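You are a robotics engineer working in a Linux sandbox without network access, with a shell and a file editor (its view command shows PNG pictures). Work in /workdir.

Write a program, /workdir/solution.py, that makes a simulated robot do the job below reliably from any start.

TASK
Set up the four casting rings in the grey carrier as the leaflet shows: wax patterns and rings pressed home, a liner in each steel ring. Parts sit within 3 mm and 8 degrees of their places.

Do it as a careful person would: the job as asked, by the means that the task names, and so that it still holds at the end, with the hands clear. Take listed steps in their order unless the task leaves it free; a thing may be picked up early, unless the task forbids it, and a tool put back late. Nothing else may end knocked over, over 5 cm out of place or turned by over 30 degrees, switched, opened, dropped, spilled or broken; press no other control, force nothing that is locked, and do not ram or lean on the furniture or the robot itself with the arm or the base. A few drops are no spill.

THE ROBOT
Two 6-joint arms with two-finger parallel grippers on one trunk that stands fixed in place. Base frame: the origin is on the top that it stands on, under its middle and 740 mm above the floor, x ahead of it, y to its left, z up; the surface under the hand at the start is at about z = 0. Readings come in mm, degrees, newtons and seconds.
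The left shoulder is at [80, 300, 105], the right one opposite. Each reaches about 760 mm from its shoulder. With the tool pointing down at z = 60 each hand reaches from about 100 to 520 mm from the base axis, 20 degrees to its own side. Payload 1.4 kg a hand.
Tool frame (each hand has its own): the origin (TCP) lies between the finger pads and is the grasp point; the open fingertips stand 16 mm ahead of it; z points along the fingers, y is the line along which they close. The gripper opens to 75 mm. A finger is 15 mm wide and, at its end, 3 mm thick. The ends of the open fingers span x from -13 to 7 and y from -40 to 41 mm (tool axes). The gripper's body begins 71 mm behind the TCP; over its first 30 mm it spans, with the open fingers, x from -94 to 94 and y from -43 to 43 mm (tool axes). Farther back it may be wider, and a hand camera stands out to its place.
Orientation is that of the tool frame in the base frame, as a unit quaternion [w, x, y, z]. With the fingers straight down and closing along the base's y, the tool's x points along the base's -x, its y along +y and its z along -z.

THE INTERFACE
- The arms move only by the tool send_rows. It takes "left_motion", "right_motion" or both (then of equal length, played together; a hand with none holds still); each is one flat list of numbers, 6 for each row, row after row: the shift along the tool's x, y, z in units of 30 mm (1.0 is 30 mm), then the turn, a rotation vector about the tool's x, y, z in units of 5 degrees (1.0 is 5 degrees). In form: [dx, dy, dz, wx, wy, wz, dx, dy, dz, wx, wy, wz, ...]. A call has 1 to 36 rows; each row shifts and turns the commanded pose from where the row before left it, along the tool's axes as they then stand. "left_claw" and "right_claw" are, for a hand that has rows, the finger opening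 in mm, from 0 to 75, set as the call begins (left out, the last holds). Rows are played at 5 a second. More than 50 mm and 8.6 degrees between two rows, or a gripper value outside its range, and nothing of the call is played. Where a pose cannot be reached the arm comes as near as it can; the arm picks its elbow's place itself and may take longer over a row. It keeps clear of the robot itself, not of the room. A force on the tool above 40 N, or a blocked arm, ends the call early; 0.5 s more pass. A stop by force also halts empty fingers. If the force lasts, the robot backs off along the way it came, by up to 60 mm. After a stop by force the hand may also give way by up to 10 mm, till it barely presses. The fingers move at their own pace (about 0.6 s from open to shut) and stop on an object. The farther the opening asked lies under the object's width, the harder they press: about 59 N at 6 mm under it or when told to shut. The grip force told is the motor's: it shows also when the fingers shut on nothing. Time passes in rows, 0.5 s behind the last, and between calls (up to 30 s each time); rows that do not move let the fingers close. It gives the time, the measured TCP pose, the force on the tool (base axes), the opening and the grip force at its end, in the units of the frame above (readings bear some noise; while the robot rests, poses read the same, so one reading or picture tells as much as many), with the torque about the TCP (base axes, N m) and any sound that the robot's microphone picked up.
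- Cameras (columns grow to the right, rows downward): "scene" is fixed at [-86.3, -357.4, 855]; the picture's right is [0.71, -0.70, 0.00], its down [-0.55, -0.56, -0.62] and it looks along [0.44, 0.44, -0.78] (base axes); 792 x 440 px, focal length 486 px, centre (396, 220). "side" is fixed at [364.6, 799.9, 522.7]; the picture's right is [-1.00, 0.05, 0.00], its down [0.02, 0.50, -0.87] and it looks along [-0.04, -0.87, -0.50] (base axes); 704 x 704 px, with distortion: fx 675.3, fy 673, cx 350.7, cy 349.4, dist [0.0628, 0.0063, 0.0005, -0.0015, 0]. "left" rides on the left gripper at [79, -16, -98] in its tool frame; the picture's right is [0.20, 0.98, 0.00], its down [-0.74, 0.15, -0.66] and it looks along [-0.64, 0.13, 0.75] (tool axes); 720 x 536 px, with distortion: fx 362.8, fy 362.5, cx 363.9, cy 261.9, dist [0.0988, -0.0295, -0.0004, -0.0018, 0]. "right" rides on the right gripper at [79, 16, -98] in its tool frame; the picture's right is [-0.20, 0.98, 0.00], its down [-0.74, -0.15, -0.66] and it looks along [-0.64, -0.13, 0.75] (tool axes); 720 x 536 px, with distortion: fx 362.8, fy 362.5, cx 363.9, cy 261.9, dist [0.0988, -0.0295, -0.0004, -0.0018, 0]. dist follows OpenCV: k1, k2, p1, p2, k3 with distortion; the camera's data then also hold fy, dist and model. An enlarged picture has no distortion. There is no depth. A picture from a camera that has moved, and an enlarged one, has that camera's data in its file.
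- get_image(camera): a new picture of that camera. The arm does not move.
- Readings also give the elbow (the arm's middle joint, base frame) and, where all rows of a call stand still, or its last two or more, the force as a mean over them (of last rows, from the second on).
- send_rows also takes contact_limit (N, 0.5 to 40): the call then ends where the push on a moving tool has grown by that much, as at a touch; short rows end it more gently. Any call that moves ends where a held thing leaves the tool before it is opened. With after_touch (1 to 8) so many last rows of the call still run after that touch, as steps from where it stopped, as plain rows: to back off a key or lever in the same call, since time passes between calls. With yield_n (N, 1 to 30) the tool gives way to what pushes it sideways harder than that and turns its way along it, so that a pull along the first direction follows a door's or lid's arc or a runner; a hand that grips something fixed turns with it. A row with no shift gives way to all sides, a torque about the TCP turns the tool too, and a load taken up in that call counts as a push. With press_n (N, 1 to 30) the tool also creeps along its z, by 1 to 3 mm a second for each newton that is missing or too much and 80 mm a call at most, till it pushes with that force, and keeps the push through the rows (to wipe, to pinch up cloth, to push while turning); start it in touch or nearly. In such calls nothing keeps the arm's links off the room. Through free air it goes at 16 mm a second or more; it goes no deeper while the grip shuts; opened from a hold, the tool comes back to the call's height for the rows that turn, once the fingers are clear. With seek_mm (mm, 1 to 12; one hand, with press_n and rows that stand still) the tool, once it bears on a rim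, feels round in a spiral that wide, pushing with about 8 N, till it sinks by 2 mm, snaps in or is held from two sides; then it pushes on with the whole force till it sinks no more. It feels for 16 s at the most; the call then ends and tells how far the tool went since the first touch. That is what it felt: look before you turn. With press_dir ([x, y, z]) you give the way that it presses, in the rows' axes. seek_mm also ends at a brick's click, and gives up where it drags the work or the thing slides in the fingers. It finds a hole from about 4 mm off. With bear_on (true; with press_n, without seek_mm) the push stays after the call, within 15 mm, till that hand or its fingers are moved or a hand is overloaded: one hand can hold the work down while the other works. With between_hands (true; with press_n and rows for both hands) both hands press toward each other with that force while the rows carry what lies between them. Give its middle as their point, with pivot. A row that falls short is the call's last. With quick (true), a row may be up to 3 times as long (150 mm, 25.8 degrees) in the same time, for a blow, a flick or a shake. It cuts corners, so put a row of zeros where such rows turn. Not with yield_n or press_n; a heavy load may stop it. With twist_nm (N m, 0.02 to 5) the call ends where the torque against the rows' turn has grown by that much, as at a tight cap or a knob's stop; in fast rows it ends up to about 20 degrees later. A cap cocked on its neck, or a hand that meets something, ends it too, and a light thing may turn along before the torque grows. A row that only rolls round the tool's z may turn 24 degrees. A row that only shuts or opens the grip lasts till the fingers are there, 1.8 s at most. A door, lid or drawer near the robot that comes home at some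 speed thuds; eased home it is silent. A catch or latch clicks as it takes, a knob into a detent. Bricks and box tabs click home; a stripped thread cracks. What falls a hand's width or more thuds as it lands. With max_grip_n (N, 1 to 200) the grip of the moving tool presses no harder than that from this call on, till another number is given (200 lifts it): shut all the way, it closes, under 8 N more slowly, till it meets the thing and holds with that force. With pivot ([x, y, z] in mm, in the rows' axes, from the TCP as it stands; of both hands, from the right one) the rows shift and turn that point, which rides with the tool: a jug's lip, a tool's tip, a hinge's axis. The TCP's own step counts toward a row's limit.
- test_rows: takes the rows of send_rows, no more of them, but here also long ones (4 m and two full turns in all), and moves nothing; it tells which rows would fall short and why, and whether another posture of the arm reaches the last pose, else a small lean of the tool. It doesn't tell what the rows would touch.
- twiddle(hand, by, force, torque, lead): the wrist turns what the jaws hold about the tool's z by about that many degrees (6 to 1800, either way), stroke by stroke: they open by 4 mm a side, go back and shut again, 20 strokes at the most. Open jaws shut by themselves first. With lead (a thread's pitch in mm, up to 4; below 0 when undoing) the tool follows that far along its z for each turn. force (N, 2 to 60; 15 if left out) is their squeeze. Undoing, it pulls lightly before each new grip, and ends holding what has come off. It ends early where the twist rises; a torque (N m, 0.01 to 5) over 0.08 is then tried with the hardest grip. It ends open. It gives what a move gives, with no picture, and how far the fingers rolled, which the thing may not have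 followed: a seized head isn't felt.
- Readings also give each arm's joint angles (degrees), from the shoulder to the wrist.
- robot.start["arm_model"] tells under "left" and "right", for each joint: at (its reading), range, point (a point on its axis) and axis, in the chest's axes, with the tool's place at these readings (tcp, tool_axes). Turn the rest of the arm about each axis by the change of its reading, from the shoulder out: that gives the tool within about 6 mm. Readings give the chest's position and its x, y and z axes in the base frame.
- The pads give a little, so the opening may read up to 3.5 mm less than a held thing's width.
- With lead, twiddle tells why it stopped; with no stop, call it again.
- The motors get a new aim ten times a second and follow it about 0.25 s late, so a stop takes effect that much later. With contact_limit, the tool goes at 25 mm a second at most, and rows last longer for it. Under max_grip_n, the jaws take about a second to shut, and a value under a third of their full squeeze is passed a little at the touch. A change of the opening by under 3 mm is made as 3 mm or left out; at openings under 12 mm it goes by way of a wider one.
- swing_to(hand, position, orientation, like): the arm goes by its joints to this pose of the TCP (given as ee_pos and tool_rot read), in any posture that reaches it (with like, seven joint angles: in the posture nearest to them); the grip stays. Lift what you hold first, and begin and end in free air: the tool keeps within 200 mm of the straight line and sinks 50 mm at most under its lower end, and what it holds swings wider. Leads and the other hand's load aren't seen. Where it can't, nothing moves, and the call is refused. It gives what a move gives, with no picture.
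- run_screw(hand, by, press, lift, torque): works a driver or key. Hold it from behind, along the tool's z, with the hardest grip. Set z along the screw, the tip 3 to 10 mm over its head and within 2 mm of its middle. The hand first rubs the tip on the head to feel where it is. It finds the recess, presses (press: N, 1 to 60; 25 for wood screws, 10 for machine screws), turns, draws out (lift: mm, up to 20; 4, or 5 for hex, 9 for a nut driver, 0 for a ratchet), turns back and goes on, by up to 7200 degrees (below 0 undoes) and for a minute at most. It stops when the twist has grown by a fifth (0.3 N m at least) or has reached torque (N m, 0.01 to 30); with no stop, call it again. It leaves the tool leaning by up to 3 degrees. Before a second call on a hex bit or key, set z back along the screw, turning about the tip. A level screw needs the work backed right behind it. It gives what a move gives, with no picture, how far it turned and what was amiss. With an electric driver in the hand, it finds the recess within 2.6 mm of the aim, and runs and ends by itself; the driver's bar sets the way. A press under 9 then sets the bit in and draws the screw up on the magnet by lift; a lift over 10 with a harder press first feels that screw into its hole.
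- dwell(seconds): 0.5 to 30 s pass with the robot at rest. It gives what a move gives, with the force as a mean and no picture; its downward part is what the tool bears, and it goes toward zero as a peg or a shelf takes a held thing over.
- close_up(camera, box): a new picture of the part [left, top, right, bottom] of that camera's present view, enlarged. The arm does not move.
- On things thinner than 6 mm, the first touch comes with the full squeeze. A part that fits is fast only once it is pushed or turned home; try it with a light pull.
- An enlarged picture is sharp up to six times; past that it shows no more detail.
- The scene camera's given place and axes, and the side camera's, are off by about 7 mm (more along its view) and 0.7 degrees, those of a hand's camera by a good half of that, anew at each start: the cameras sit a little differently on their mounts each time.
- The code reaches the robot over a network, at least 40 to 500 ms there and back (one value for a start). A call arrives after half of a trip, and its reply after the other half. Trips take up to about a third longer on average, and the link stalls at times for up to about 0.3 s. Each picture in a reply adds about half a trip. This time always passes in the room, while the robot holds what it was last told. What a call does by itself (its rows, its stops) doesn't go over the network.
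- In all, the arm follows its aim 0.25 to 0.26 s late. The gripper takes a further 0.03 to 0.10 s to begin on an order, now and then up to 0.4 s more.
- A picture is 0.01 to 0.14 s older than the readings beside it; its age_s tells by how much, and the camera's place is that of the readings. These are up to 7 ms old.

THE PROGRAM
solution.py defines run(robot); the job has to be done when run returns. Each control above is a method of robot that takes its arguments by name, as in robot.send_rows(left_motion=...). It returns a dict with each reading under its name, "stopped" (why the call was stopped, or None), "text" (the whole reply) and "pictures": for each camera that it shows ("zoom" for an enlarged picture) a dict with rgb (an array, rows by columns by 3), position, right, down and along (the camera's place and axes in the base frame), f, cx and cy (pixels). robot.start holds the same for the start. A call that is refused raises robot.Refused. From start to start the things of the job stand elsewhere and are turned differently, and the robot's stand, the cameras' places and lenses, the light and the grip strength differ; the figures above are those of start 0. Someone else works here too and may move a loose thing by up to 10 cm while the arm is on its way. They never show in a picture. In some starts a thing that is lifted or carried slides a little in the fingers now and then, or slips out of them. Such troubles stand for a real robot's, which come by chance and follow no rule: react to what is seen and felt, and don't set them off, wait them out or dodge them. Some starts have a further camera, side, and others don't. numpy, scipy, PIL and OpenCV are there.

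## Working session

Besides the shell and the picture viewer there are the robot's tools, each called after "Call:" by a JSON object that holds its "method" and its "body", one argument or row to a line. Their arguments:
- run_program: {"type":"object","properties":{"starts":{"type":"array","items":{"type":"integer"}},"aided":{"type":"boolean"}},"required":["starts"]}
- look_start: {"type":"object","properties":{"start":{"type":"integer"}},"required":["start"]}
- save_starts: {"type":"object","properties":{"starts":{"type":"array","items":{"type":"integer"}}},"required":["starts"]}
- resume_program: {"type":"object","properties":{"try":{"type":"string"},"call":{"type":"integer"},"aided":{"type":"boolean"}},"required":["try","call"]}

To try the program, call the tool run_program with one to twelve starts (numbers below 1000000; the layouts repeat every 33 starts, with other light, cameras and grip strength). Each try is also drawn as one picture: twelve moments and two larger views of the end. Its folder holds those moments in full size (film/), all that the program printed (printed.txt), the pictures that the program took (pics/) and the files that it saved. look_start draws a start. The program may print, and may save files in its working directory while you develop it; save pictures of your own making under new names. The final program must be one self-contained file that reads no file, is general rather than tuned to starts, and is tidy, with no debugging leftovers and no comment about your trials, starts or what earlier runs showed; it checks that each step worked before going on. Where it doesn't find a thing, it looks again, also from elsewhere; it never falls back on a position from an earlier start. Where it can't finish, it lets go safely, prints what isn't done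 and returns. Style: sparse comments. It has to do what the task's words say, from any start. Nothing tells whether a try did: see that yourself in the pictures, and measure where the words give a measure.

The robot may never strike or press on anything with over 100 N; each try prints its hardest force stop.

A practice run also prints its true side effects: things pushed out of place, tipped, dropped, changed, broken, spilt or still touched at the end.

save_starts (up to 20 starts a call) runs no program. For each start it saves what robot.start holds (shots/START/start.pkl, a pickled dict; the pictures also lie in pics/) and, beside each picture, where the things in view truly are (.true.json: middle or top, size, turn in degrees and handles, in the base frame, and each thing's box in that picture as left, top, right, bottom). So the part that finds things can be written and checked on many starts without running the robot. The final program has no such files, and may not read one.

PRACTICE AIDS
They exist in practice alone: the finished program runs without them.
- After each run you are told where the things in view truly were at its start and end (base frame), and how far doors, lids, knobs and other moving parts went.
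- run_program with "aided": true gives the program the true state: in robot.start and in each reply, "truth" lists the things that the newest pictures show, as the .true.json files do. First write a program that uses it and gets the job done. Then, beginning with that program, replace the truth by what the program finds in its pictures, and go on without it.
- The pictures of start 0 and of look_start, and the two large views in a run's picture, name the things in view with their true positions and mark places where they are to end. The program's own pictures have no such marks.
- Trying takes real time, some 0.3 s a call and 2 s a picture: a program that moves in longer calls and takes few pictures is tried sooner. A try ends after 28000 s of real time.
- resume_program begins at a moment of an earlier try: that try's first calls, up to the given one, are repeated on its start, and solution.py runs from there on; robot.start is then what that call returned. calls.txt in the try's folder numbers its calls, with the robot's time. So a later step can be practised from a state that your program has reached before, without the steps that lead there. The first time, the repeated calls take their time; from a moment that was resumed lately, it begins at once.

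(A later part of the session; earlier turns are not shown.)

```bash
cd /workdir; cat src/c_view.py src/d_shapes.py
```

```text
# ---------------------------------------------------------------- pictures

TABLE_CHROMA = np.array([-.23, -.09])
HUES = {name: k + 1 for k, name in enumerate(('red', 'yellow', 'green', 'blue', 'table', 'grey'))}


class View:
    """An undistorted picture from a hand camera, whole or enlarged around a point."""

    def __init__(self, arm, others, point=None, half=None):
        self.arm, self.q, self.strain, self.width = arm, arm.q.copy(), arm.aim - arm.q, arm.width
        self.others = others
        self.update()
        picture = arm.robot.close_up(camera=arm.name, box=self.box(point, half))['pictures']['zoom']
        self.rgb, self.f, self.centre = picture['rgb'], picture['f'], np.array([picture['cx'], picture['cy']])
        self.cache = {}

    def box(self, point, half):
        lens = self.arm.lens
        size = np.array(lens['rgb'].shape[1::-1])
        if point is None:
            return [0, 0, *size.tolist()]
        p = apply(inv(self.pose), point)
        ray = p[:2] / p[2]
        r2 = min(ray @ ray, 1.5)
        middle = ray * (1 + lens['dist'][0] * r2 + lens['dist'][1] * r2 ** 2) * lens['f'] + [lens['cx'], lens['cy']]
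        extent = size * np.clip(2 * half * lens['f'] / p[2] / size[1], 1 / 6, 1)
        corner = np.clip(middle - extent / 2, 0, size - extent)
        return [int(v) for v in (*corner, *(corner + extent))]

    def update(self):
        self.pose = self.arm.tool_at(self.q, self.strain) @ self.arm.lens_pose()

    def shifted(self, by):
        view = copy.copy(self)
        view.pose = shift(*by) @ self.pose
        return view

    @property
    def eye(self):
        return self.pose[:3, 3]

    def project(self, points):
        p = (points - self.eye) @ self.pose[:3, :3]
        return p[..., :2] / np.maximum(p[..., 2:], 1e-3) * self.f + self.centre

    def rays(self, pixels):
        xy = (np.asarray(pixels, float) - self.centre) / self.f
        return np.concatenate([xy, np.ones_like(xy[..., :1])], -1) @ self.pose[:3, :3].T

    def on_plane(self, pixels, z):
        rays = self.rays(pixels)
        return self.eye + rays * (z - self.eye[2]) / np.minimum(rays[..., 2:], -1e-3)

    def sample(self, image, pixels):
        size = np.array(self.rgb.shape[1::-1])
        x, y = np.moveaxis(np.clip((pixels + .5) * image.shape[1] / size[0], 0,
                                   np.array(image.shape[1::-1]) - 1).astype(int), -1, 0)
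        return image[y, x]

    def cached(self, key, make):
        if key not in self.cache:
            self.cache[key] = make()
        return self.cache[key]

    def robot_depth(self):
        """For each pixel, the distance from which on the robot hides things."""
        def make():
            height, width = self.rgb.shape[:2]
            rays = unit(self.rays(grid(np.arange(1.5, height, 4), np.arange(1.5, width, 4))[:, ::-1]))
            hand = np.vstack([finger_balls(np.vstack([FINGER_FILLING, FINGER[12:]]), self.width), BODY])
            hand = place_balls(self.pose @ inv(self.arm.lens_pose()), hand)
            image = hits(self.eye, rays, np.vstack([hand, self.others]) * [1, 1, 1, 1.12] + [0, 0, 0, .8])
            image = image.reshape(-1, len(np.arange(1.5, width, 4)))
            image[[0, -1]] = image[:, [0, -1]] = 0
            return image
        return self.cached('depth', make)

    def shows(self, points):
        return self.sample(self.robot_depth(), self.project(points)) > length(points - self.eye)

    def chroma(self):
        """Log ratios of red and blue to green."""
        level = np.log(cv2.GaussianBlur(self.rgb.astype(np.float32), (0, 0), .8) + 3)
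        return level[..., ::2] - level[..., 1:2]

    def hues(self):
        def make():
            u, v = np.moveaxis(self.chroma() - self.arm.cast, -1, 0)
            tests = [(u > .42) & (v > -.4), (v < -.42) & (u > -.15) & (u < .45), (u < -.42) & (v < -.19), (u < -.17) & (v > .2),
                     np.hypot(u - TABLE_CHROMA[0], v - TABLE_CHROMA[1]) < .085, np.hypot(u, v) < .3]
            return np.uint8(np.select(tests, list(HUES.values())) * (self.rgb.max(-1) > 22))
        return self.cached('hues', make)

    def colour(self, name):
        return np.uint8(self.hues() == HUES[name])

    def has_colour(self, name, points):
        return self.sample(self.hues(), self.project(points)) == HUES[name]

    def tint(self, colour, pixels):
        """How much an edge at each pixel counts for a thing of this colour, if one is given."""
        if colour is None:
            return np.ones(pixels.shape[:-1])
        return self.sample(self.cached(colour, lambda: cv2.dilate(self.colour(colour), np.ones((7, 7)))), pixels) * .5 + .5

    def edges(self, blur):
        """Edge direction (as a doubled angle) and saturated strength, at a scale in pixels."""
        scale = max(1, 2 ** int(round(np.log2(blur / 1.3))))

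        def make():
            small = cv2.resize(self.rgb, None, fx=1 / scale, fy=1 / scale, interpolation=cv2.INTER_AREA)
            level = np.log(cv2.GaussianBlur(small.astype(np.float32), (0, 0), 1.1) + 20)
            gy, gx = np.gradient(level, axis=(0, 1))
            xx, xy, yy = (gx * gx).sum(-1), (gx * gy).sum(-1), (gy * gy).sum(-1)
            return np.float16(np.stack([xx - yy, 2 * xy], -1) / (xx + yy + .035 ** 2)[..., None])
        return self.cached(scale, make)

    def normals(self, points, tangents):
        pixels = self.project(points)
        return pixels, unit(self.project(points + .1 * tangents) - pixels)[..., ::-1] * [1, -1]

    def agreement(self, points, tangents, slack, colour=None):
        """From -1 to 1, whether an edge runs along each tangent within about slack mm."""
        pixels, n = self.normals(points, tangents)
        field = self.sample(self.edges(slack * self.f / length(points.reshape(-1, 3).mean(0) - self.eye)), pixels)
        along = field[..., 0] * (n[..., 0] ** 2 - n[..., 1] ** 2) + field[..., 1] * 2 * n[..., 0] * n[..., 1]
        return along * self.shows(points) * self.tint(colour, pixels)

    def nearest_edges(self, pixels, normals, window):
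        """Along each normal, the offset to the best edge within a window, and whether there is one."""
        blur = np.clip(window / 4, .6, 3)
        t = np.arange(-np.ceil(window + 2 * blur), np.ceil(window + 2 * blur) + .1, .5)
        image = self.rgb.astype(np.float32)
        along = normals[:, ::-1] * [1, -1]
        profile = 0
        for aside in (-1.5, 0, 1.5):
            at = (pixels[:, None] + aside * along[:, None] + t[:, None] * normals[:, None]).astype(np.float32)
            profile = profile + cv2.remap(image, at, None, cv2.INTER_LINEAR, borderMode=cv2.BORDER_REPLICATE) / 3
        slope = length(ndimage.gaussian_filter1d(profile, 2 * blur, axis=1, order=1)) * 2
        slope /= profile.mean((1, 2))[:, None] + 30
        a, b, c = slope[:, :-2], slope[:, 1:-1], slope[:, 2:]
        worth = np.sqrt(b) * (b > a) * (b >= c) * (b > .018) * np.maximum(1 - (t[1:-1] / window) ** 2, 0)
        rows, k = np.arange(len(pixels)), worth.argmax(1)
        a, b, c = a[rows, k], b[rows, k], c[rows, k]
        return t[k + 1] + .25 * (a - c) / np.minimum(a - 2 * b + c, -1e-9), worth[rows, k] > 0


def look_poses(arm, point, distances, count, tilts=(-45, 30)):
    """Random joint angles from which the camera sees a point above its fingers."""
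    T = tool_pose(np.zeros(3), rng.uniform(-np.pi, np.pi, count), rng.uniform(*tilts, count) * DEG,
                  rng.uniform(-20, 20, count) * DEG)
    camera = T @ arm.lens_pose()
    ray = unit(np.c_[rng.uniform(-.5, .5, count), rng.uniform(-.45, -.25, count), np.ones(count)])
    ray = (camera[:, :3, :3] @ ray[..., None])[..., 0]
    T[:, :3, 3] = point - ray * rng.uniform(*distances, (count, 1)) - camera[:, :3, 3]
    q = arm.joints_for(T)
    return q[arm.slack(q) > 4 * DEG]


def hits(eye, rays, balls):
    """How far each ray goes before it passes through a ball."""
    along = np.float32(rays) @ np.float32(balls[:, :3] - eye).T
    least = np.sqrt(np.maximum(length(balls[:, :3] - eye) ** 2 - balls[:, 3] ** 2, 400), dtype=np.float32)
    return np.where(along > least, along, np.float32(1e6)).min(-1)


def blocked(eye, points, balls):
    return hits(eye, unit(points - eye), balls) < length(points - eye)


# ---------------------------------------------------------------- shapes and how they are fitted to pictures

class Shape:
    """Edges and solids of a thing in its own frame, whose z axis points up once it is in place."""

    def __init__(self, circles=(), walls=(), lumps=(), lines=(), solids=(), colour=None):
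        """A lump is a superellipsoid: its pose, half sizes and exponent."""
        self.circles, self.walls, self.lumps, self.lines, self.colour = circles, walls, lumps, lines, colour
        self.solids = np.array(solids, float).reshape(-1, 4)
        if len(solids):
            self.radius, self.height = self.solids[:, 1].max(), self.solids[:, 3].max()
            r = min(self.radius, self.height / 2)
            self.balls = np.array([(0, 0, z, self.radius + .25 * r) for z in (r, self.height - r)])

    def contains(self, points, grow):
        r, z = length(points[..., :2])[..., None], points[..., 2:]
        inner, outer, bottom, top = self.solids.T
        inside = ((r > inner - grow) & (r < outer + grow) & (z > bottom - grow) & (z < top + grow)).any(-1)
        for T, half, power in self.lumps:
            inside |= (abs((points - T[:3, 3]) @ T[:3, :3] / (half + grow)) ** power).sum(-1) < 1
        return inside

    def outline(self, eye, spacing):
        """Points and tangents of the edges that can be seen from an eye."""
        points, tangents, lines = [], [], list(self.lines)
        for *centre, r in self.circles:
            out, along = spokes(max(16, int(2 * np.pi * r / spacing)))
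            points.append(centre + r * out)
            tangents.append(along)
        for T, half, power in self.lumps:
            sight = unit(eye - T[:3, 3])
            across = unit(np.cross(sight, UP))
            out, along = spokes(24) @ np.array([across, np.cross(sight, across), sight])
            p = out @ T[:3, :3] * half
            p = np.sign(p) * abs(p) ** (1 / (power - 1))
            points.append(apply(T, half * p / np.linalg.norm(p, power, -1, True)))
            tangents.append(along)
        for r0, z0, r1, z1 in self.walls:
            cosine = (r0 + (r1 - r0) * (eye[2] - z0) / (z1 - z0)) / length(eye[:2])
            for s in (-1, 1) * int(abs(cosine) < 1):
                angle = np.arctan2(eye[1], eye[0]) + s * np.arccos(cosine)
                out = np.array([np.cos(angle), np.sin(angle), 0])
                lines.append((r0 * out + z0 * UP, r1 * out + z1 * UP))
        for a, b in lines:
            span = np.subtract(b, a)
            count = max(8, int(length(span) / spacing))
            points.append(a + span * (np.arange(count)[:, None] + .5) / count)
            tangents.append(np.tile(unit(span), (count, 1)))
        points, tangents = np.vstack(points), np.vstack(tangents)
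        rays = points[:, None] + unit(eye - points)[:, None] * np.arange(.5, 70, .5)[:, None]
        seen = ~self.contains(rays, -.1).any(-1)
        return points[seen], tangents[seen]


def visible_outline(view, shape, T, spacing, screens=()):
    points, tangents = shape.outline(apply(inv(T), view.eye), spacing)
    world = apply(T, points)
    seen = view.shows(world) & (world[:, 2] > -4)
    for thing in screens:
        seen[seen] = ~thing.hides(view.eye, world[seen])
    return points[seen], tangents[seen]


def fit(views, shape, start, pivot, spread, windows, spacing=2., screens=(), x=np.zeros(6)):
    """Pulls a shape's outline onto the nearest edges. Gives its pose and the share of the outline that matches."""
    spread = np.asarray(spread, float)
    for window in windows:
        T, matches, total = nudged(start, x, pivot), [], 0
        for view in views:
            points, tangents = visible_outline(view, shape, T, spacing, screens)
            if len(points) < 8:
                continue
            reach = max(window * view.f / length(T[:3, 3] - view.eye), 1.8)
            pixels, normals = view.normals(apply(T, points), tangents @ T[:3, :3].T)
            offset, found = view.nearest_edges(pixels, normals, reach)
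            matches.append((view, points[found], pixels[found] + offset[found, None] * normals[found],
                            normals[found] * 3.5 / reach))
            total += len(points)
        if sum(len(m[1]) for m in matches) < 8:
            return start, 0.
        tint = np.concatenate([view.tint(shape.colour, edges) for view, _, edges, _ in matches])

        def misses(x):
            T = nudged(start, x, pivot)
            return np.concatenate([((view.project(apply(T, points)) - edges) * normals).sum(-1)
                                   for view, points, edges, normals in matches])

        for _ in range(4):
            miss = misses(x)
            J = np.array([misses(x + step) - miss for step in np.diag(spread) * 1e-3]).T * 1e3
            weighted = J.T * .25 * tint ** 2 / (1 + miss ** 2)
            x = x - spread * np.linalg.solve(weighted @ J + np.eye(6), weighted @ miss + x / spread)
    return nudged(start, x, pivot), (tint[abs(misses(x)) < 1.5].sum() + 4) / (total + 12)


def support(views, shape, T, slack, screens=()):
    """How strongly the pictures show a shape's outline, from 0 to 1."""
    found = [view.agreement(apply(T, points), tangents @ T[:3, :3].T, slack, shape.colour)
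             for view in views for points, tangents in [visible_outline(view, shape, T, 2., screens)] if len(points)]
    return np.concatenate([np.zeros(25), *found]).mean()


def search(views, shape, T, pivot, spread, screens=(), slack=1.5, finest=.4):
    """Like fit, for a start that may be farther off than the edges lie apart. Gives a pose and a score from 0 to 1."""
    outlines = [(view, *visible_outline(view, shape, T, 2., screens)) for view in views]
    trials, spread = rng.normal(size=(1500, 6)), np.asarray(spread, float)
    for scale in (1, .6, .35):
        poses = nudged(T, trials * spread, pivot)
        scores = [view.agreement(apply(poses, points), tangents @ np.swapaxes(poses[:, :3, :3], 1, 2), slack * scale,
                                 shape.colour) for view, points, tangents in outlines if len(points)]
        scores = np.hstack([np.zeros((len(trials), 5))] + scores).mean(-1)
        best = trials[np.argsort(.004 * (trials ** 2).sum(-1) - scores)[:15]]
        trials = np.repeat(best, 60, 0) + rng.normal(size=(900, 6)) * .3 * scale
    rival = best[length(best - best[0]).argmax()]
    fits = [fit(views, shape, T, pivot, spread, np.geomspace(window, finest, 4), 1., screens, x * spread)
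            for x, window in ((np.zeros(6), 2.5), (best[0], 1.2), (rival, 1.2))]
    fits = [(pose, (share + support(views, shape, pose, .25, screens)) / 2) for pose, share in fits]
    return max(fits, key=lambda pair: pair[1] - .004 * ((untwist(inv(pivot) @ pair[0] @ inv(T) @ pivot) / spread) ** 2).sum())


def hunt(views, shape, T, pivot, spread, screens):
    """Like search, for a start that may be far off."""
    for scale, slack in ((1, 3.5), (.3, 1.5)):
        found, score = search(views, shape, T, pivot, np.multiply(spread, scale), screens, slack)
        T, pivot = found, found @ inv(T) @ pivot
    return T, score


COLOURS = ('red', 'green', 'yellow', 'blue')
POCKETS = dict(zip(COLOURS, [(-37, -35), (37, -35), (-37, 35), (37, 35)]))
DISC_RADII = dict(zip(COLOURS, (12.92, 15.92, 18.43, 20.9)))
BASE_RADII = dict(zip(COLOURS, (21.5, 24.5, 27, 29.5)))
POCKET_FLOOR = 8.4
DISCS = Shape(circles=[(*POCKETS[c], POCKET_FLOOR, DISC_RADII[c]) for c in COLOURS])


def find_discs(view):
    """The carrier's pose by its four coloured discs, as this view alone gives it, or None."""
    blobs, clear = {}, cv2.resize(view.robot_depth(), view.rgb.shape[1::-1], interpolation=cv2.INTER_NEAREST) > 1e5
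    for c in COLOURS:
        _, _, stats, centres = cv2.connectedComponentsWithStats(view.colour(c) * clear)
        places = view.on_plane(centres[1:], POCKET_FLOOR)
        depth = (places - view.eye) @ view.pose[:3, 2]
        area = stats[1:, 4] * (depth / view.f) ** 2 * depth / (view.eye[2] - POCKET_FLOOR)
        sized = abs(np.log(np.maximum(area, 1) / (np.pi * DISC_RADII[c] ** 2))) < .75
        blobs[c] = list(centres[1:][sized])
    model = np.array([(*POCKETS[c], POCKET_FLOOR) for c in COLOURS])
    for pixels in itertools.islice(itertools.product(*blobs.values()), 2000):
        places = view.on_plane(np.array(pixels), POCKET_FLOOR)
        a, b = (model[:, :2] @ [1, 1j]), (places - places.mean(0))[:, :2] @ [1, 1j]
        ratio = b @ a.conj() / (a @ a.conj())
        if abs(b - ratio * a).max() > 9 or abs(abs(ratio) - 1) > .25:
            continue
        start = shift(*places.mean(0)[:2]) @ turn(Z, np.angle(ratio))
        spread = np.array([30, 30, 30, .1, .1, .1])
        x = least_squares(lambda x: np.r_[(view.project(apply(start @ twist(x * spread), model)) - pixels).ravel(), x],
                          np.zeros(6)).x
        T, share = fit([view], DISCS, start @ twist(x * spread), start, spread, (3, 2, 1.2, .6))
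        if share > .8 and lean(T) < 15 * DEG:
            return T
    return None


def fingertip(arm):
    """The point of the shut fingers that stands out farthest in the arm's pictures."""
    return np.array([6.3, -.5 * arm.side, 14.7])


def find_fingertip(views):
    """The ray from the camera to the tip of the shut fingers, which stays put in all whole pictures."""
    view = views[0]
    guess = apply(inv(view.arm.mount), fingertip(view.arm))
    left, top = (guess[:2] / guess[2] * view.f + view.centre - 35).astype(int)
    patch = np.percentile([v.rgb[top:top + 70, left:left + 70, 1] for v in views], 65, 0)
    patch = cv2.resize(patch, None, fx=4, fy=4)
    blobs = ndimage.label(patch < np.percentile(patch, [4, 60]).mean())[0]
    rows, columns = np.nonzero(blobs == np.bincount(blobs[-1], minlength=2)[1:].argmax() + 1)
    if not len(rows) or rows.min() == 0:
        return None
    pixel = np.array([columns[rows < rows.min() + 16].mean(), rows.min()]) / 4 - .375 + [left, top]
    return (pixel - view.centre) / view.f


def calibrate(arms, sightings):
    """Finds both arms' errors and the carrier's place from (view, carrier as the camera saw it) pairs."""
    guess = sightings[0][0].pose @ sightings[0][1]
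    guess = shift(*guess[:2, 3]) @ turn(Z, np.arctan2(guess[1, 0], guess[0, 0]))
    groups = [[s for s in sightings if s[0].arm is arm] for arm in arms]
    size = len(ERROR_MEAN)

    def unpack(x):
        return ERROR_MEAN + x[3:].reshape(2, size) * ERROR_SPREAD, guess @ shift(*x[:2] * 10) @ turn(Z, x[2] * DEG)

    def misses(x):
        errors, carrier = unpack(x)
        out = []
        for arm, e, group in zip(arms, errors, groups):
            if group:
                q, strain, seen = (np.array(a) for a in zip(*[(v.q, v.strain, T) for v, T in group]))
                miss = untwist(inv(carrier) @ arm.tool_at(q, strain, e) @ arm.lens_pose(e) @ seen)
                far = np.maximum(length(seen[:, :3, 3]) / 250, 1)[:, None]
                out.append(miss / (np.array([.4, .4, .4, .15 * DEG, .15 * DEG, .12 * DEG]) * far ** 1.5))
        return np.vstack(out)

    def fingertip_misses(x):
        return np.ravel([(p[:2] - p[2] * arm.fingertip) / .3 for arm, e in zip(arms, unpack(x)[0])
                         if arm.fingertip is not None for p in [apply(inv(arm.lens_pose(e)), fingertip(arm))]])

    x, weights = np.zeros(3 + 2 * size), 1.
    for softness in (30, 10, 4, 3, 3):
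        x = least_squares(lambda x: np.r_[(misses(x) * weights).ravel(), fingertip_misses(x), x[3:]], x, max_nfev=4).x
        weights = 1 / np.sqrt(1 + (length(misses(x))[:, None] / softness) ** 2 / 2)
    errors, carrier = unpack(x)
    for arm, e in zip(arms, errors):
        arm.errors = e
    return carrier, length(misses(x))
```

```bash
cd /workdir; cat src/d_things.py
```

```text
# ---------------------------------------------------------------- the things on the table

def tube(radius, wall, height):
    return Shape(circles=[(0, 0, z, r) for r in (radius, radius - wall) for z in (height, 0)],
                 walls=[(radius, 0, radius, height)], solids=[(radius - wall, radius, 0, height)])


def sprue_base(radius):
    return Shape(circles=[(0, 0, 17, radius), (0, 0, 22, 5.6), (0, 0, 0, radius), (0, 0, 17, radius - 2.5),
                          (0, 0, 22, 3.55)], walls=[(radius, 0, radius, 17), (11, 4.7, 5.6, 22)],
                 solids=[(radius - 2.5, radius, 0, 17), (0, radius, 0, 4.7), (0, 5.6, 0, 22), (0, 8, 0, 14)])


def wax_pattern(colour, count, spread):
    """A stem with a ball, and large and small crowns in turn around it."""
    crowns = [(turn(Z, k * 2 * np.pi / count) @ shift(spread, 0, 32.7), np.array([(4.5, 5, 3.1), (3.3, 4.3, 3.1)][k % 2]), 3.3)
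              for k in range(count)]
    shape = Shape(circles=[(0, 0, .2, 1.2)], walls=[(2, 1.5, 2, 17)], solids=[(0, 1.2, .2, 2), (0, 2, 1.5, 19)],
                  lumps=crowns + [(shift(z=21.2), np.array([3.9, 3.9, 4.1]), 1.9)], colour=colour)
    shape.radius, shape.height, shape.crowns = 5 + .77 * spread, 36, np.array([T[:3, 3] for T, _, _ in crowns])
    shape.balls = np.array([(0, 0, z, 2) for z in (2, 6, 10, 14)] + [(0, 0, 21, 4)] + [(*crown, 4.5) for crown in shape.crowns])
    return shape


class Part:
    def __init__(self, kind, pocket, name, colour, shape, rests):
        """rests lists the poses in which the part can lie on the table, with its middle over the origin."""
        self.kind, self.pocket, self.name, self.colour, self.shape = kind, pocket, name, colour, shape
        self.rests, self.pose, self.guesses, self.trouble = rests, None, [], 'what it goes into is not ready'
        self.placed = self.seen = self.snapped = self.doubted = self.done = False
        self.tries = self.presses = self.cleared = 0
        self.soft = kind != 'pattern' and 'steel' not in name
        self.middle, self.squash = shape.height / 2 * UP, np.eye(4)

    @property
    def centre(self):
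        return apply(self.pose, self.middle)

    @property
    def underside(self):
        """The height of the lowest point."""
        if self.kind == 'pattern':
            return (apply(self.pose, self.shape.balls[:, :3])[:, 2] - self.shape.balls[:, 3]).min()
        _, outer, bottom, top = self.shape.solids.T
        return (self.pose[2, 3] + self.pose[2, 2] * np.array([bottom, top]) - outer * np.sin(lean(self.pose))).min()

    def distance(self, points):
        p = apply(inv(self.pose), points.reshape(-1, 3)).reshape(points.shape)
        if self.kind == 'pattern':
            return (length(p[..., None, :] - self.shape.balls[:, :3]) - self.shape.balls[:, 3]).min(-1)
        height = 18 if self.kind == 'base' else self.shape.height
        return slab_distance(length(p[..., :2]) - self.shape.radius, abs(p[..., 2] - height / 2) - height / 2)

    def is_gone(self, views):
        """Whether pictures show bare table where the part was."""
        if self.kind == 'pattern':
            points = apply(self.pose, grid([-3, 0, 3], [-3, 0, 3], [21, 31]))
        else:
            points = apply(self.pose @ turn(Z, np.arange(6) * np.pi / 3), grid([self.shape.radius - 4], [0], [4, 13]))
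        empty, seen = emptiness(views, points.reshape(-1, 3))
        return empty.sum() > .8 * seen.sum()

    def hides(self, eye, points):
        rays = unit(eye - points)
        along = ((self.centre - points) * rays).sum(-1)
        hidden = length(points + np.maximum(along, 0)[:, None] * rays - self.centre) < 42
        steps = np.maximum(along[hidden, None] + np.arange(-40, 40, 1.2), 1.5)
        marched = apply(inv(self.pose), (points[hidden, None] + rays[hidden, None] * steps[..., None]).reshape(-1, 3))
        hidden[hidden] = self.shape.contains(marched, .4).reshape(steps.shape).any(-1)
        return hidden


class Carrier:
    name = 'carrier'
    shape = Shape(circles=DISCS.circles + [(*POCKETS[c], 14, BASE_RADII[c] + .75) for c in COLOURS],
                  lines=[((75 * s, -60, 14), (75 * s, 60, 14)) for s in (-1, 1)]
                  + [((-62, 73 * s, 14), (62, 73 * s, 14)) for s in (-1, 1)])

    def __init__(self, pose):
        self.pose = pose

    def distance(self, points):
        p = apply(inv(self.pose), points.reshape(-1, 3)).reshape(points.shape)
        return slab_distance(abs(p[..., 0]) - 75, abs(p[..., 1]) - 73, p[..., 2] - 14)

    def hides(self, eye, points):
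        return self.distance(points) < 1


def slab_distance(*gaps):
    gaps = np.stack(gaps, -1)
    return length(np.maximum(gaps, 0)) + np.minimum(gaps.max(-1), 0)


def parts_list():
    """The parts in the order of the leaflet's steps."""
    def lying(height, tilt, middle):
        return shift(z=height) @ turn(Y, tilt * DEG) @ shift(z=-middle)

    parts = [Part('base', c, c + ' sprue base', c, sprue_base(BASE_RADII[c]), [np.eye(4)]) for c in COLOURS]
    parts += [Part('pattern', c, c + ' wax pattern', c, wax_pattern(c, count, spread),
                   [lying(floor + 1.7 + 18 * np.cos(tilt * DEG), tilt, 18) for floor in (0, 11)])
              for c, count, spread, tilt in zip(COLOURS, (1, 2, 3, 4), (0, 6.2, 7.7, 9.3), (87, 87, 77, 72))]
    for kind, pocket, name, colour, radius, wall, height in [
            ('ring', 'red', 'small steel ring', 'grey', 17, 1.5, 54),
            ('ring', 'green', 'green silicone ring', 'green', 20, 2.9, 54),
            ('ring', 'yellow', 'yellow silicone ring', 'yellow', 22.5, 2.9, 54),
            ('ring', 'blue', 'large steel ring', 'grey', 25, 1.5, 54),
            ('liner', 'red', 'small ring liner', 'grey', 14.7, 1.5, 50),
            ('liner', 'blue', 'large ring liner', 'grey', 22.7, 1.5, 50)]:
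        parts.append(Part(kind, pocket, name, colour, tube(radius, wall, height),
                          [np.eye(4), lying(radius, 90, height / 2)]))
    return parts


def mean_over_views(views, points, judge):
    """The mean of judge(view, selection) over the views that show each point."""
    total, count = np.zeros(len(points)), np.zeros(len(points))
    for view in views:
        weight = view.shows(points) * np.clip(2.4 - length(points - view.eye) / 250, 0, 1)
        if weight.any():
            total[weight > 0] += weight[weight > 0] * judge(view, weight > 0)
            count += weight
    return total / (count + .7)


def colour_score(views, colour, points):
    return mean_over_views(views, points, lambda view, k: view.has_colour(colour, points[k]))


def likeness(views, part, T, slack):
    """How well the pictures agree with a part at each of many poses that may be slack mm off."""
    def sides(view, k, z, aside):
        across = unit(np.cross(T[k, :3, 2], T[k, :3, 3] - view.eye))
        return apply(T[k], z[:, None] * UP) + aside[:, None] * across[:, None]

    def rims(view, k):
        out, along = spokes(12)
        r, _, _, top = part.shape.walls[0]
        points = apply(T[k], np.vstack([r * out + z * UP for _, _, z, r in part.shape.circles[:2]]))
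        points = np.hstack([points, sides(view, k, *grid(np.array([.2, .5, .8]) * top, [-r, r]).T)])
        tangents = np.vstack([along, along, [UP] * 6]) @ np.swapaxes(T[k, :3, :3], 1, 2)
        return view.agreement(points, tangents, slack).mean(-1)

    def stem(view, k):
        z, aside, worth = np.array([(2, 0, 2), (6, 0, 1), (10, 0, 1), (14, 0, 1), (18, 0, 1), (21, 2, 1), (21, -2, 1),
                                    (26, 0, 1), (-3.5, 0, -2)]
                                   + [(z, aside, -1.2) for z in (1, 7, 13) for aside in (-4.5, 4.5)]).T
        return view.has_colour(part.colour, sides(view, k, z, aside)) @ worth / 9

    if len(T) > 6000:
        return np.concatenate([likeness(views, part, half, slack) for half in np.array_split(T, 2)])
    return mean_over_views(views, apply(T, part.middle / 2), stem if part.kind == 'pattern' else rims)


def peaks(scores, points, count):
    """The indices of the best scores that lie apart from each other."""
    scores, found = scores.copy(), []
    while len(found) < count and (scores > .12).any():
        found.append(scores.argmax())
        scores[length(points - points[found[-1]]) < 15] = 0
    return found


def candidates(views, part, places):
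    """The likeliest resting poses of a part over some places on the table, each with a score."""
    found = []
    for rest in part.rests:
        upright = lean(rest) == 0
        probe = apply(rest, part.middle) + (UP * 8 if part.kind == 'base' else 0)
        kept = places if upright and part.colour == 'grey' else \
            places[colour_score(views, part.colour, places + probe) > (.5 if part.colour == 'grey' else .3)]
        turns = turn(Z, np.arange(0, 1 if upright else 360 if part.kind == 'pattern' else 180, 9) * DEG) @ rest
        scores = np.array([likeness(views, part, shift(*kept.T) @ T, 2) for T in turns])
        for k in peaks(scores.max(0), kept, 4):
            score, T = scores[:, k].max(), shift(*kept[k]) @ turns[scores[:, k].argmax()]
            if part.kind != 'pattern':
                centre = apply(T, part.middle)
                near = sorted((v for v in views if v.shows(centre)), key=lambda view: length(view.eye - centre))[:7]
                T = fit(near, part.shape, T, shift(*centre), [4, 4, 1, .02, .02, .15], (4, 3, 2, 1.5), 3.)[0]
                score = support(near, part.shape, T, 1)
            found.append((score, T))
    return found


def best_spin(views, part, T, screens=()):
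    """The pose turned about the part's own axis so that its crowns agree with the pictures."""
    poses = T @ turn(Z, np.arange(0, 360 if part.kind == 'pattern' else 1, 10) * DEG)
    return max(poses, key=lambda pose: support(views, part.shape, pose, 1.3, screens))


def anywhere(views, part, point):
    """Rough poses of a part that may lie any way round near a point."""
    places = point * [1, 1, 0] + rng.uniform([-65, -65, 2], [65, 65, 62], (150000, 3))
    if part.colour != 'grey':
        places = places[colour_score(views, part.colour, places) > .5]
    if len(places) < 5:
        return []
    poses = shift(*rng.choice(places, 120000).T)
    poses[:, :3, :3] = Rotation.from_quat(rng.normal(size=(len(poses), 4))).as_matrix()
    centring = shift(*-part.middle)
    poses = poses[np.argsort(-likeness(views, part, poses @ centring, 4))[:400]]
    for slack in (4, 3, 2, 1.5):
        trials = poses[:, None] @ twist(rng.normal(size=(40, 6)) * [.6, .6, .6, .025, .025, 0] * slack)
        scores = likeness(views, part, trials.reshape(-1, 4, 4) @ centring, slack).reshape(len(poses), -1)
        poses = trials[np.arange(len(poses)), scores.argmax(1)]
    return [poses[k] @ centring for k in peaks(scores.max(1), poses[:, :3, 3], 3)]


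def measure(views, part, pose, screens):
    """Finds a part from a rough pose in pictures whose cameras are a little off. Gives its pose and a score."""
    def refine(views, T, scale, slack):
        T = best_spin(views, part, T, screens)
        return search(views, part.shape, T, shift(*apply(T, part.middle)), spread * scale, screens, slack, 1.)

    tilt = .2 if part.kind == 'pattern' else .06
    x, pivot, spread = np.zeros(6), shift(*apply(pose, part.middle)), np.array([4, 4, 3, tilt, tilt, .2])
    for scale in (1, .6, .3):
        trials = x + rng.normal(size=(1200, 6)) * scale
        scores = likeness(views, part, nudged(pose, trials * spread, pivot), 2.5 * scale) - .008 * (trials ** 2).sum(-1)
        x = trials[np.argsort(-scores)[:8]].mean(0)
    pose = nudged(pose, x * spread, pivot)
    poses, scores = zip(*[refine([view], pose, .6, 2.) for view in views])
    seen = apply(np.array(poses), part.middle)
    rays = unit(seen - [view.eye for view in views])
    across = np.eye(3) - .97 * rays[:, :, None] * rays[:, None, :]
    centre = np.linalg.solve(across.sum(0), np.einsum('vij,vj->i', across, seen))
    gaps = np.einsum('vij,vj->vi', across, centre - seen)
    views = [view.shifted(gap) for view, gap in zip(views, gaps)]
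    best = np.argmax(scores)
    pose, score = refine(views, shift(*centre - seen[best]) @ poses[best], .3, 1.)
    if part.kind in ('ring', 'liner') and lean(pose) > 90 * DEG:
        pose = pose @ shift(z=part.shape.height) @ turn(X, np.pi)
    return pose, min(score, min(scores) + .12) - .04 * max(0, length(gaps).max() - 3)


class Leaflet:
    WIDTH, HEIGHT, LEAN = 420, 265, .53

    def __init__(self, pose):
        self.pose = pose

    def distance(self, points):
        x, y, z = np.moveaxis(apply(inv(self.pose), points.reshape(-1, 3)).reshape(points.shape), -1, 0)
        return slab_distance((self.LEAN * z - x) / np.hypot(1, self.LEAN), abs(y) - self.WIDTH / 2, z - self.HEIGHT) - 3


def emptiness(views, points):
    """For each point, how many pictures show bare table through it, and how many show it at all."""
    empty, seen = np.zeros((2, len(points)))
    for view in views:
        near = np.flatnonzero(abs(points - view.eye)[:, :2].max(-1) < 520)
        pixels = view.project(points[near])
        shown = view.sample(view.robot_depth(), pixels) > 1e5
        table = cv2.erode(view.colour('table'), np.ones((3, 3))) > 0
        empty[near] += shown & view.sample(table, pixels)
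        seen[near] += shown
    return empty, seen


def footprint_scores(views, poses, inside, outside):
    """For each pose of a footprint, how well the table is covered inside it and bare outside."""
    low, high = poses[:, :2, 3].min(0) - 240, poses[:, :2, 3].max(0) + 240
    xs, ys = (np.arange(a, b, 2.) for a, b in zip(low, high))
    empty, seen = emptiness(views, grid(xs, ys, [0.]))
    covered = (np.clip(1 - 6 * empty / (seen + .1), -1, 1) * (seen > 0)).reshape(len(xs), -1)
    return sum(sign * ndimage.map_coordinates(covered, ((apply(poses, point)[:, :2] - low) / 2).T, order=0)
               for points, sign in ((inside, 1), (outside, -1)) for point in points)


def find_leaflets(views):
    half = Leaflet.WIDTH / 2
    inside = np.vstack([grid([3, 30], np.linspace(3 - half, half - 3, 12), [0]),
                        grid([10, 20, 40, 60, 80], [3 - half, half - 3], [0])])
    outside = np.vstack([grid([-3, -8], np.linspace(-half, half, 12), [0]),
                         grid([10, 20, 40], [-3 - half, half + 3], [0])])
    x, y, yaw = grid(np.arange(420, 620, 3), np.arange(-700, 750, 4), np.arange(-15, 16) * DEG).T
    poses, leaflets = shift(x, y) @ turn(Z, yaw), []
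    scores = footprint_scores(views, poses, inside, outside)
    while scores.max() > 15:
        k = scores.argmax()
        leaflets.append(Leaflet(poses[k]))
        scores[abs(y - y[k]) < Leaflet.WIDTH] = 0
    return leaflets


def track_carrier(views, last):
    """The carrier's rough pose, somewhere around its last one."""
    x, y, yaw = grid(np.arange(-130, 131, 2.5), np.arange(-130, 131, 2.5), np.arange(-30, 31, 2) * DEG).T
    poses, along = shift(x, y) @ last @ turn(Z, yaw), np.linspace(-58, 58, 9)
    inside, outside = (np.vstack([grid([-75 - gap, 75 + gap], along, [0]), grid(along, [-73 - gap, 73 + gap], [0])])
                       for gap in (-2, 4))
    scores = footprint_scores(views, poses, inside, outside)
    x, y, yaw = (v[scores > scores.max() - 1.5].mean() for v in (x, y, yaw))
    return shift(x, y) @ last @ turn(Z, yaw)


class Clutter:
    """Whatever else stands on the table: the space that no picture shows to be empty."""
    STEP, CORNER = 5., np.array([-60., -520., 2.])

    def __init__(self, views):
        shape = (146, 270, 22)
        points = self.CORNER + self.STEP * grid(*map(np.arange, shape))
        empty, seen = (a.reshape(shape) for a in emptiness(views, points))
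        solid, points = empty < np.clip(.25 * seen, .5, 3.5), points.reshape(*shape, 3)
        solid[..., 3:] = np.logical_and.accumulate(solid[..., 3:], -1)
        self.ground, self.bare = points[..., 0, :] * [1, 1, 0], ~solid[..., 0]
        self.table = ndimage.binary_closing(np.pad(self.bare, 10), iterations=9)[10:-10, 10:-10]
        crowded = (self.ground[..., 1] < -100) & (self.ground[..., 0] > 130)
        self.height = (solid * points[..., 2]).max(-1) * (self.table | crowded)
        self.height = np.where(self.ground[..., 0] < 130, np.minimum(self.height, 5), self.height)
        self.explain([])

    def explain(self, things):
        """Takes known things off the map."""
        for thing in things:
            margin = 8 if isinstance(thing, Part) else 18
            self.height *= np.minimum(*(thing.distance(self.ground + z * UP) for z in (4, 15))) > margin
        blobs = ndimage.label(ndimage.binary_opening(self.height > 0, np.ones((3, 3))))[0]
        large = (blobs > 0) & (np.bincount(blobs.ravel())[blobs] > 30)
        self.height = ndimage.grey_opening(self.height, (2, 2)) * ndimage.binary_dilation(large)
        self.field = ndimage.distance_transform_edt(np.arange(40) * self.STEP > self.height[..., None] - 1) * self.STEP

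    def carve(self, views):
        """Lowers the map where closer pictures show bare table through it."""
        taken = self.height > 0
        levels = self.CORNER[2] + self.STEP * np.arange(22)
        empty, _ = emptiness(views, (self.ground[taken][:, None] + levels[:, None] * UP).reshape(-1, 3))
        self.height[taken] = (levels * (empty.reshape(-1, 22) == 0) * (levels <= self.height[taken][:, None])).max(-1)
        self.explain([])

    def cells(self, points):
        return np.moveaxis((points - self.CORNER) / self.STEP, -1, 0)

    def on_table(self, points):
        return ndimage.map_coordinates(self.table, self.cells(points)[:2], order=0)

    def distance(self, points):
        return ndimage.map_coordinates(self.field, self.cells(points), order=1, mode='nearest') - self.STEP / 2
```

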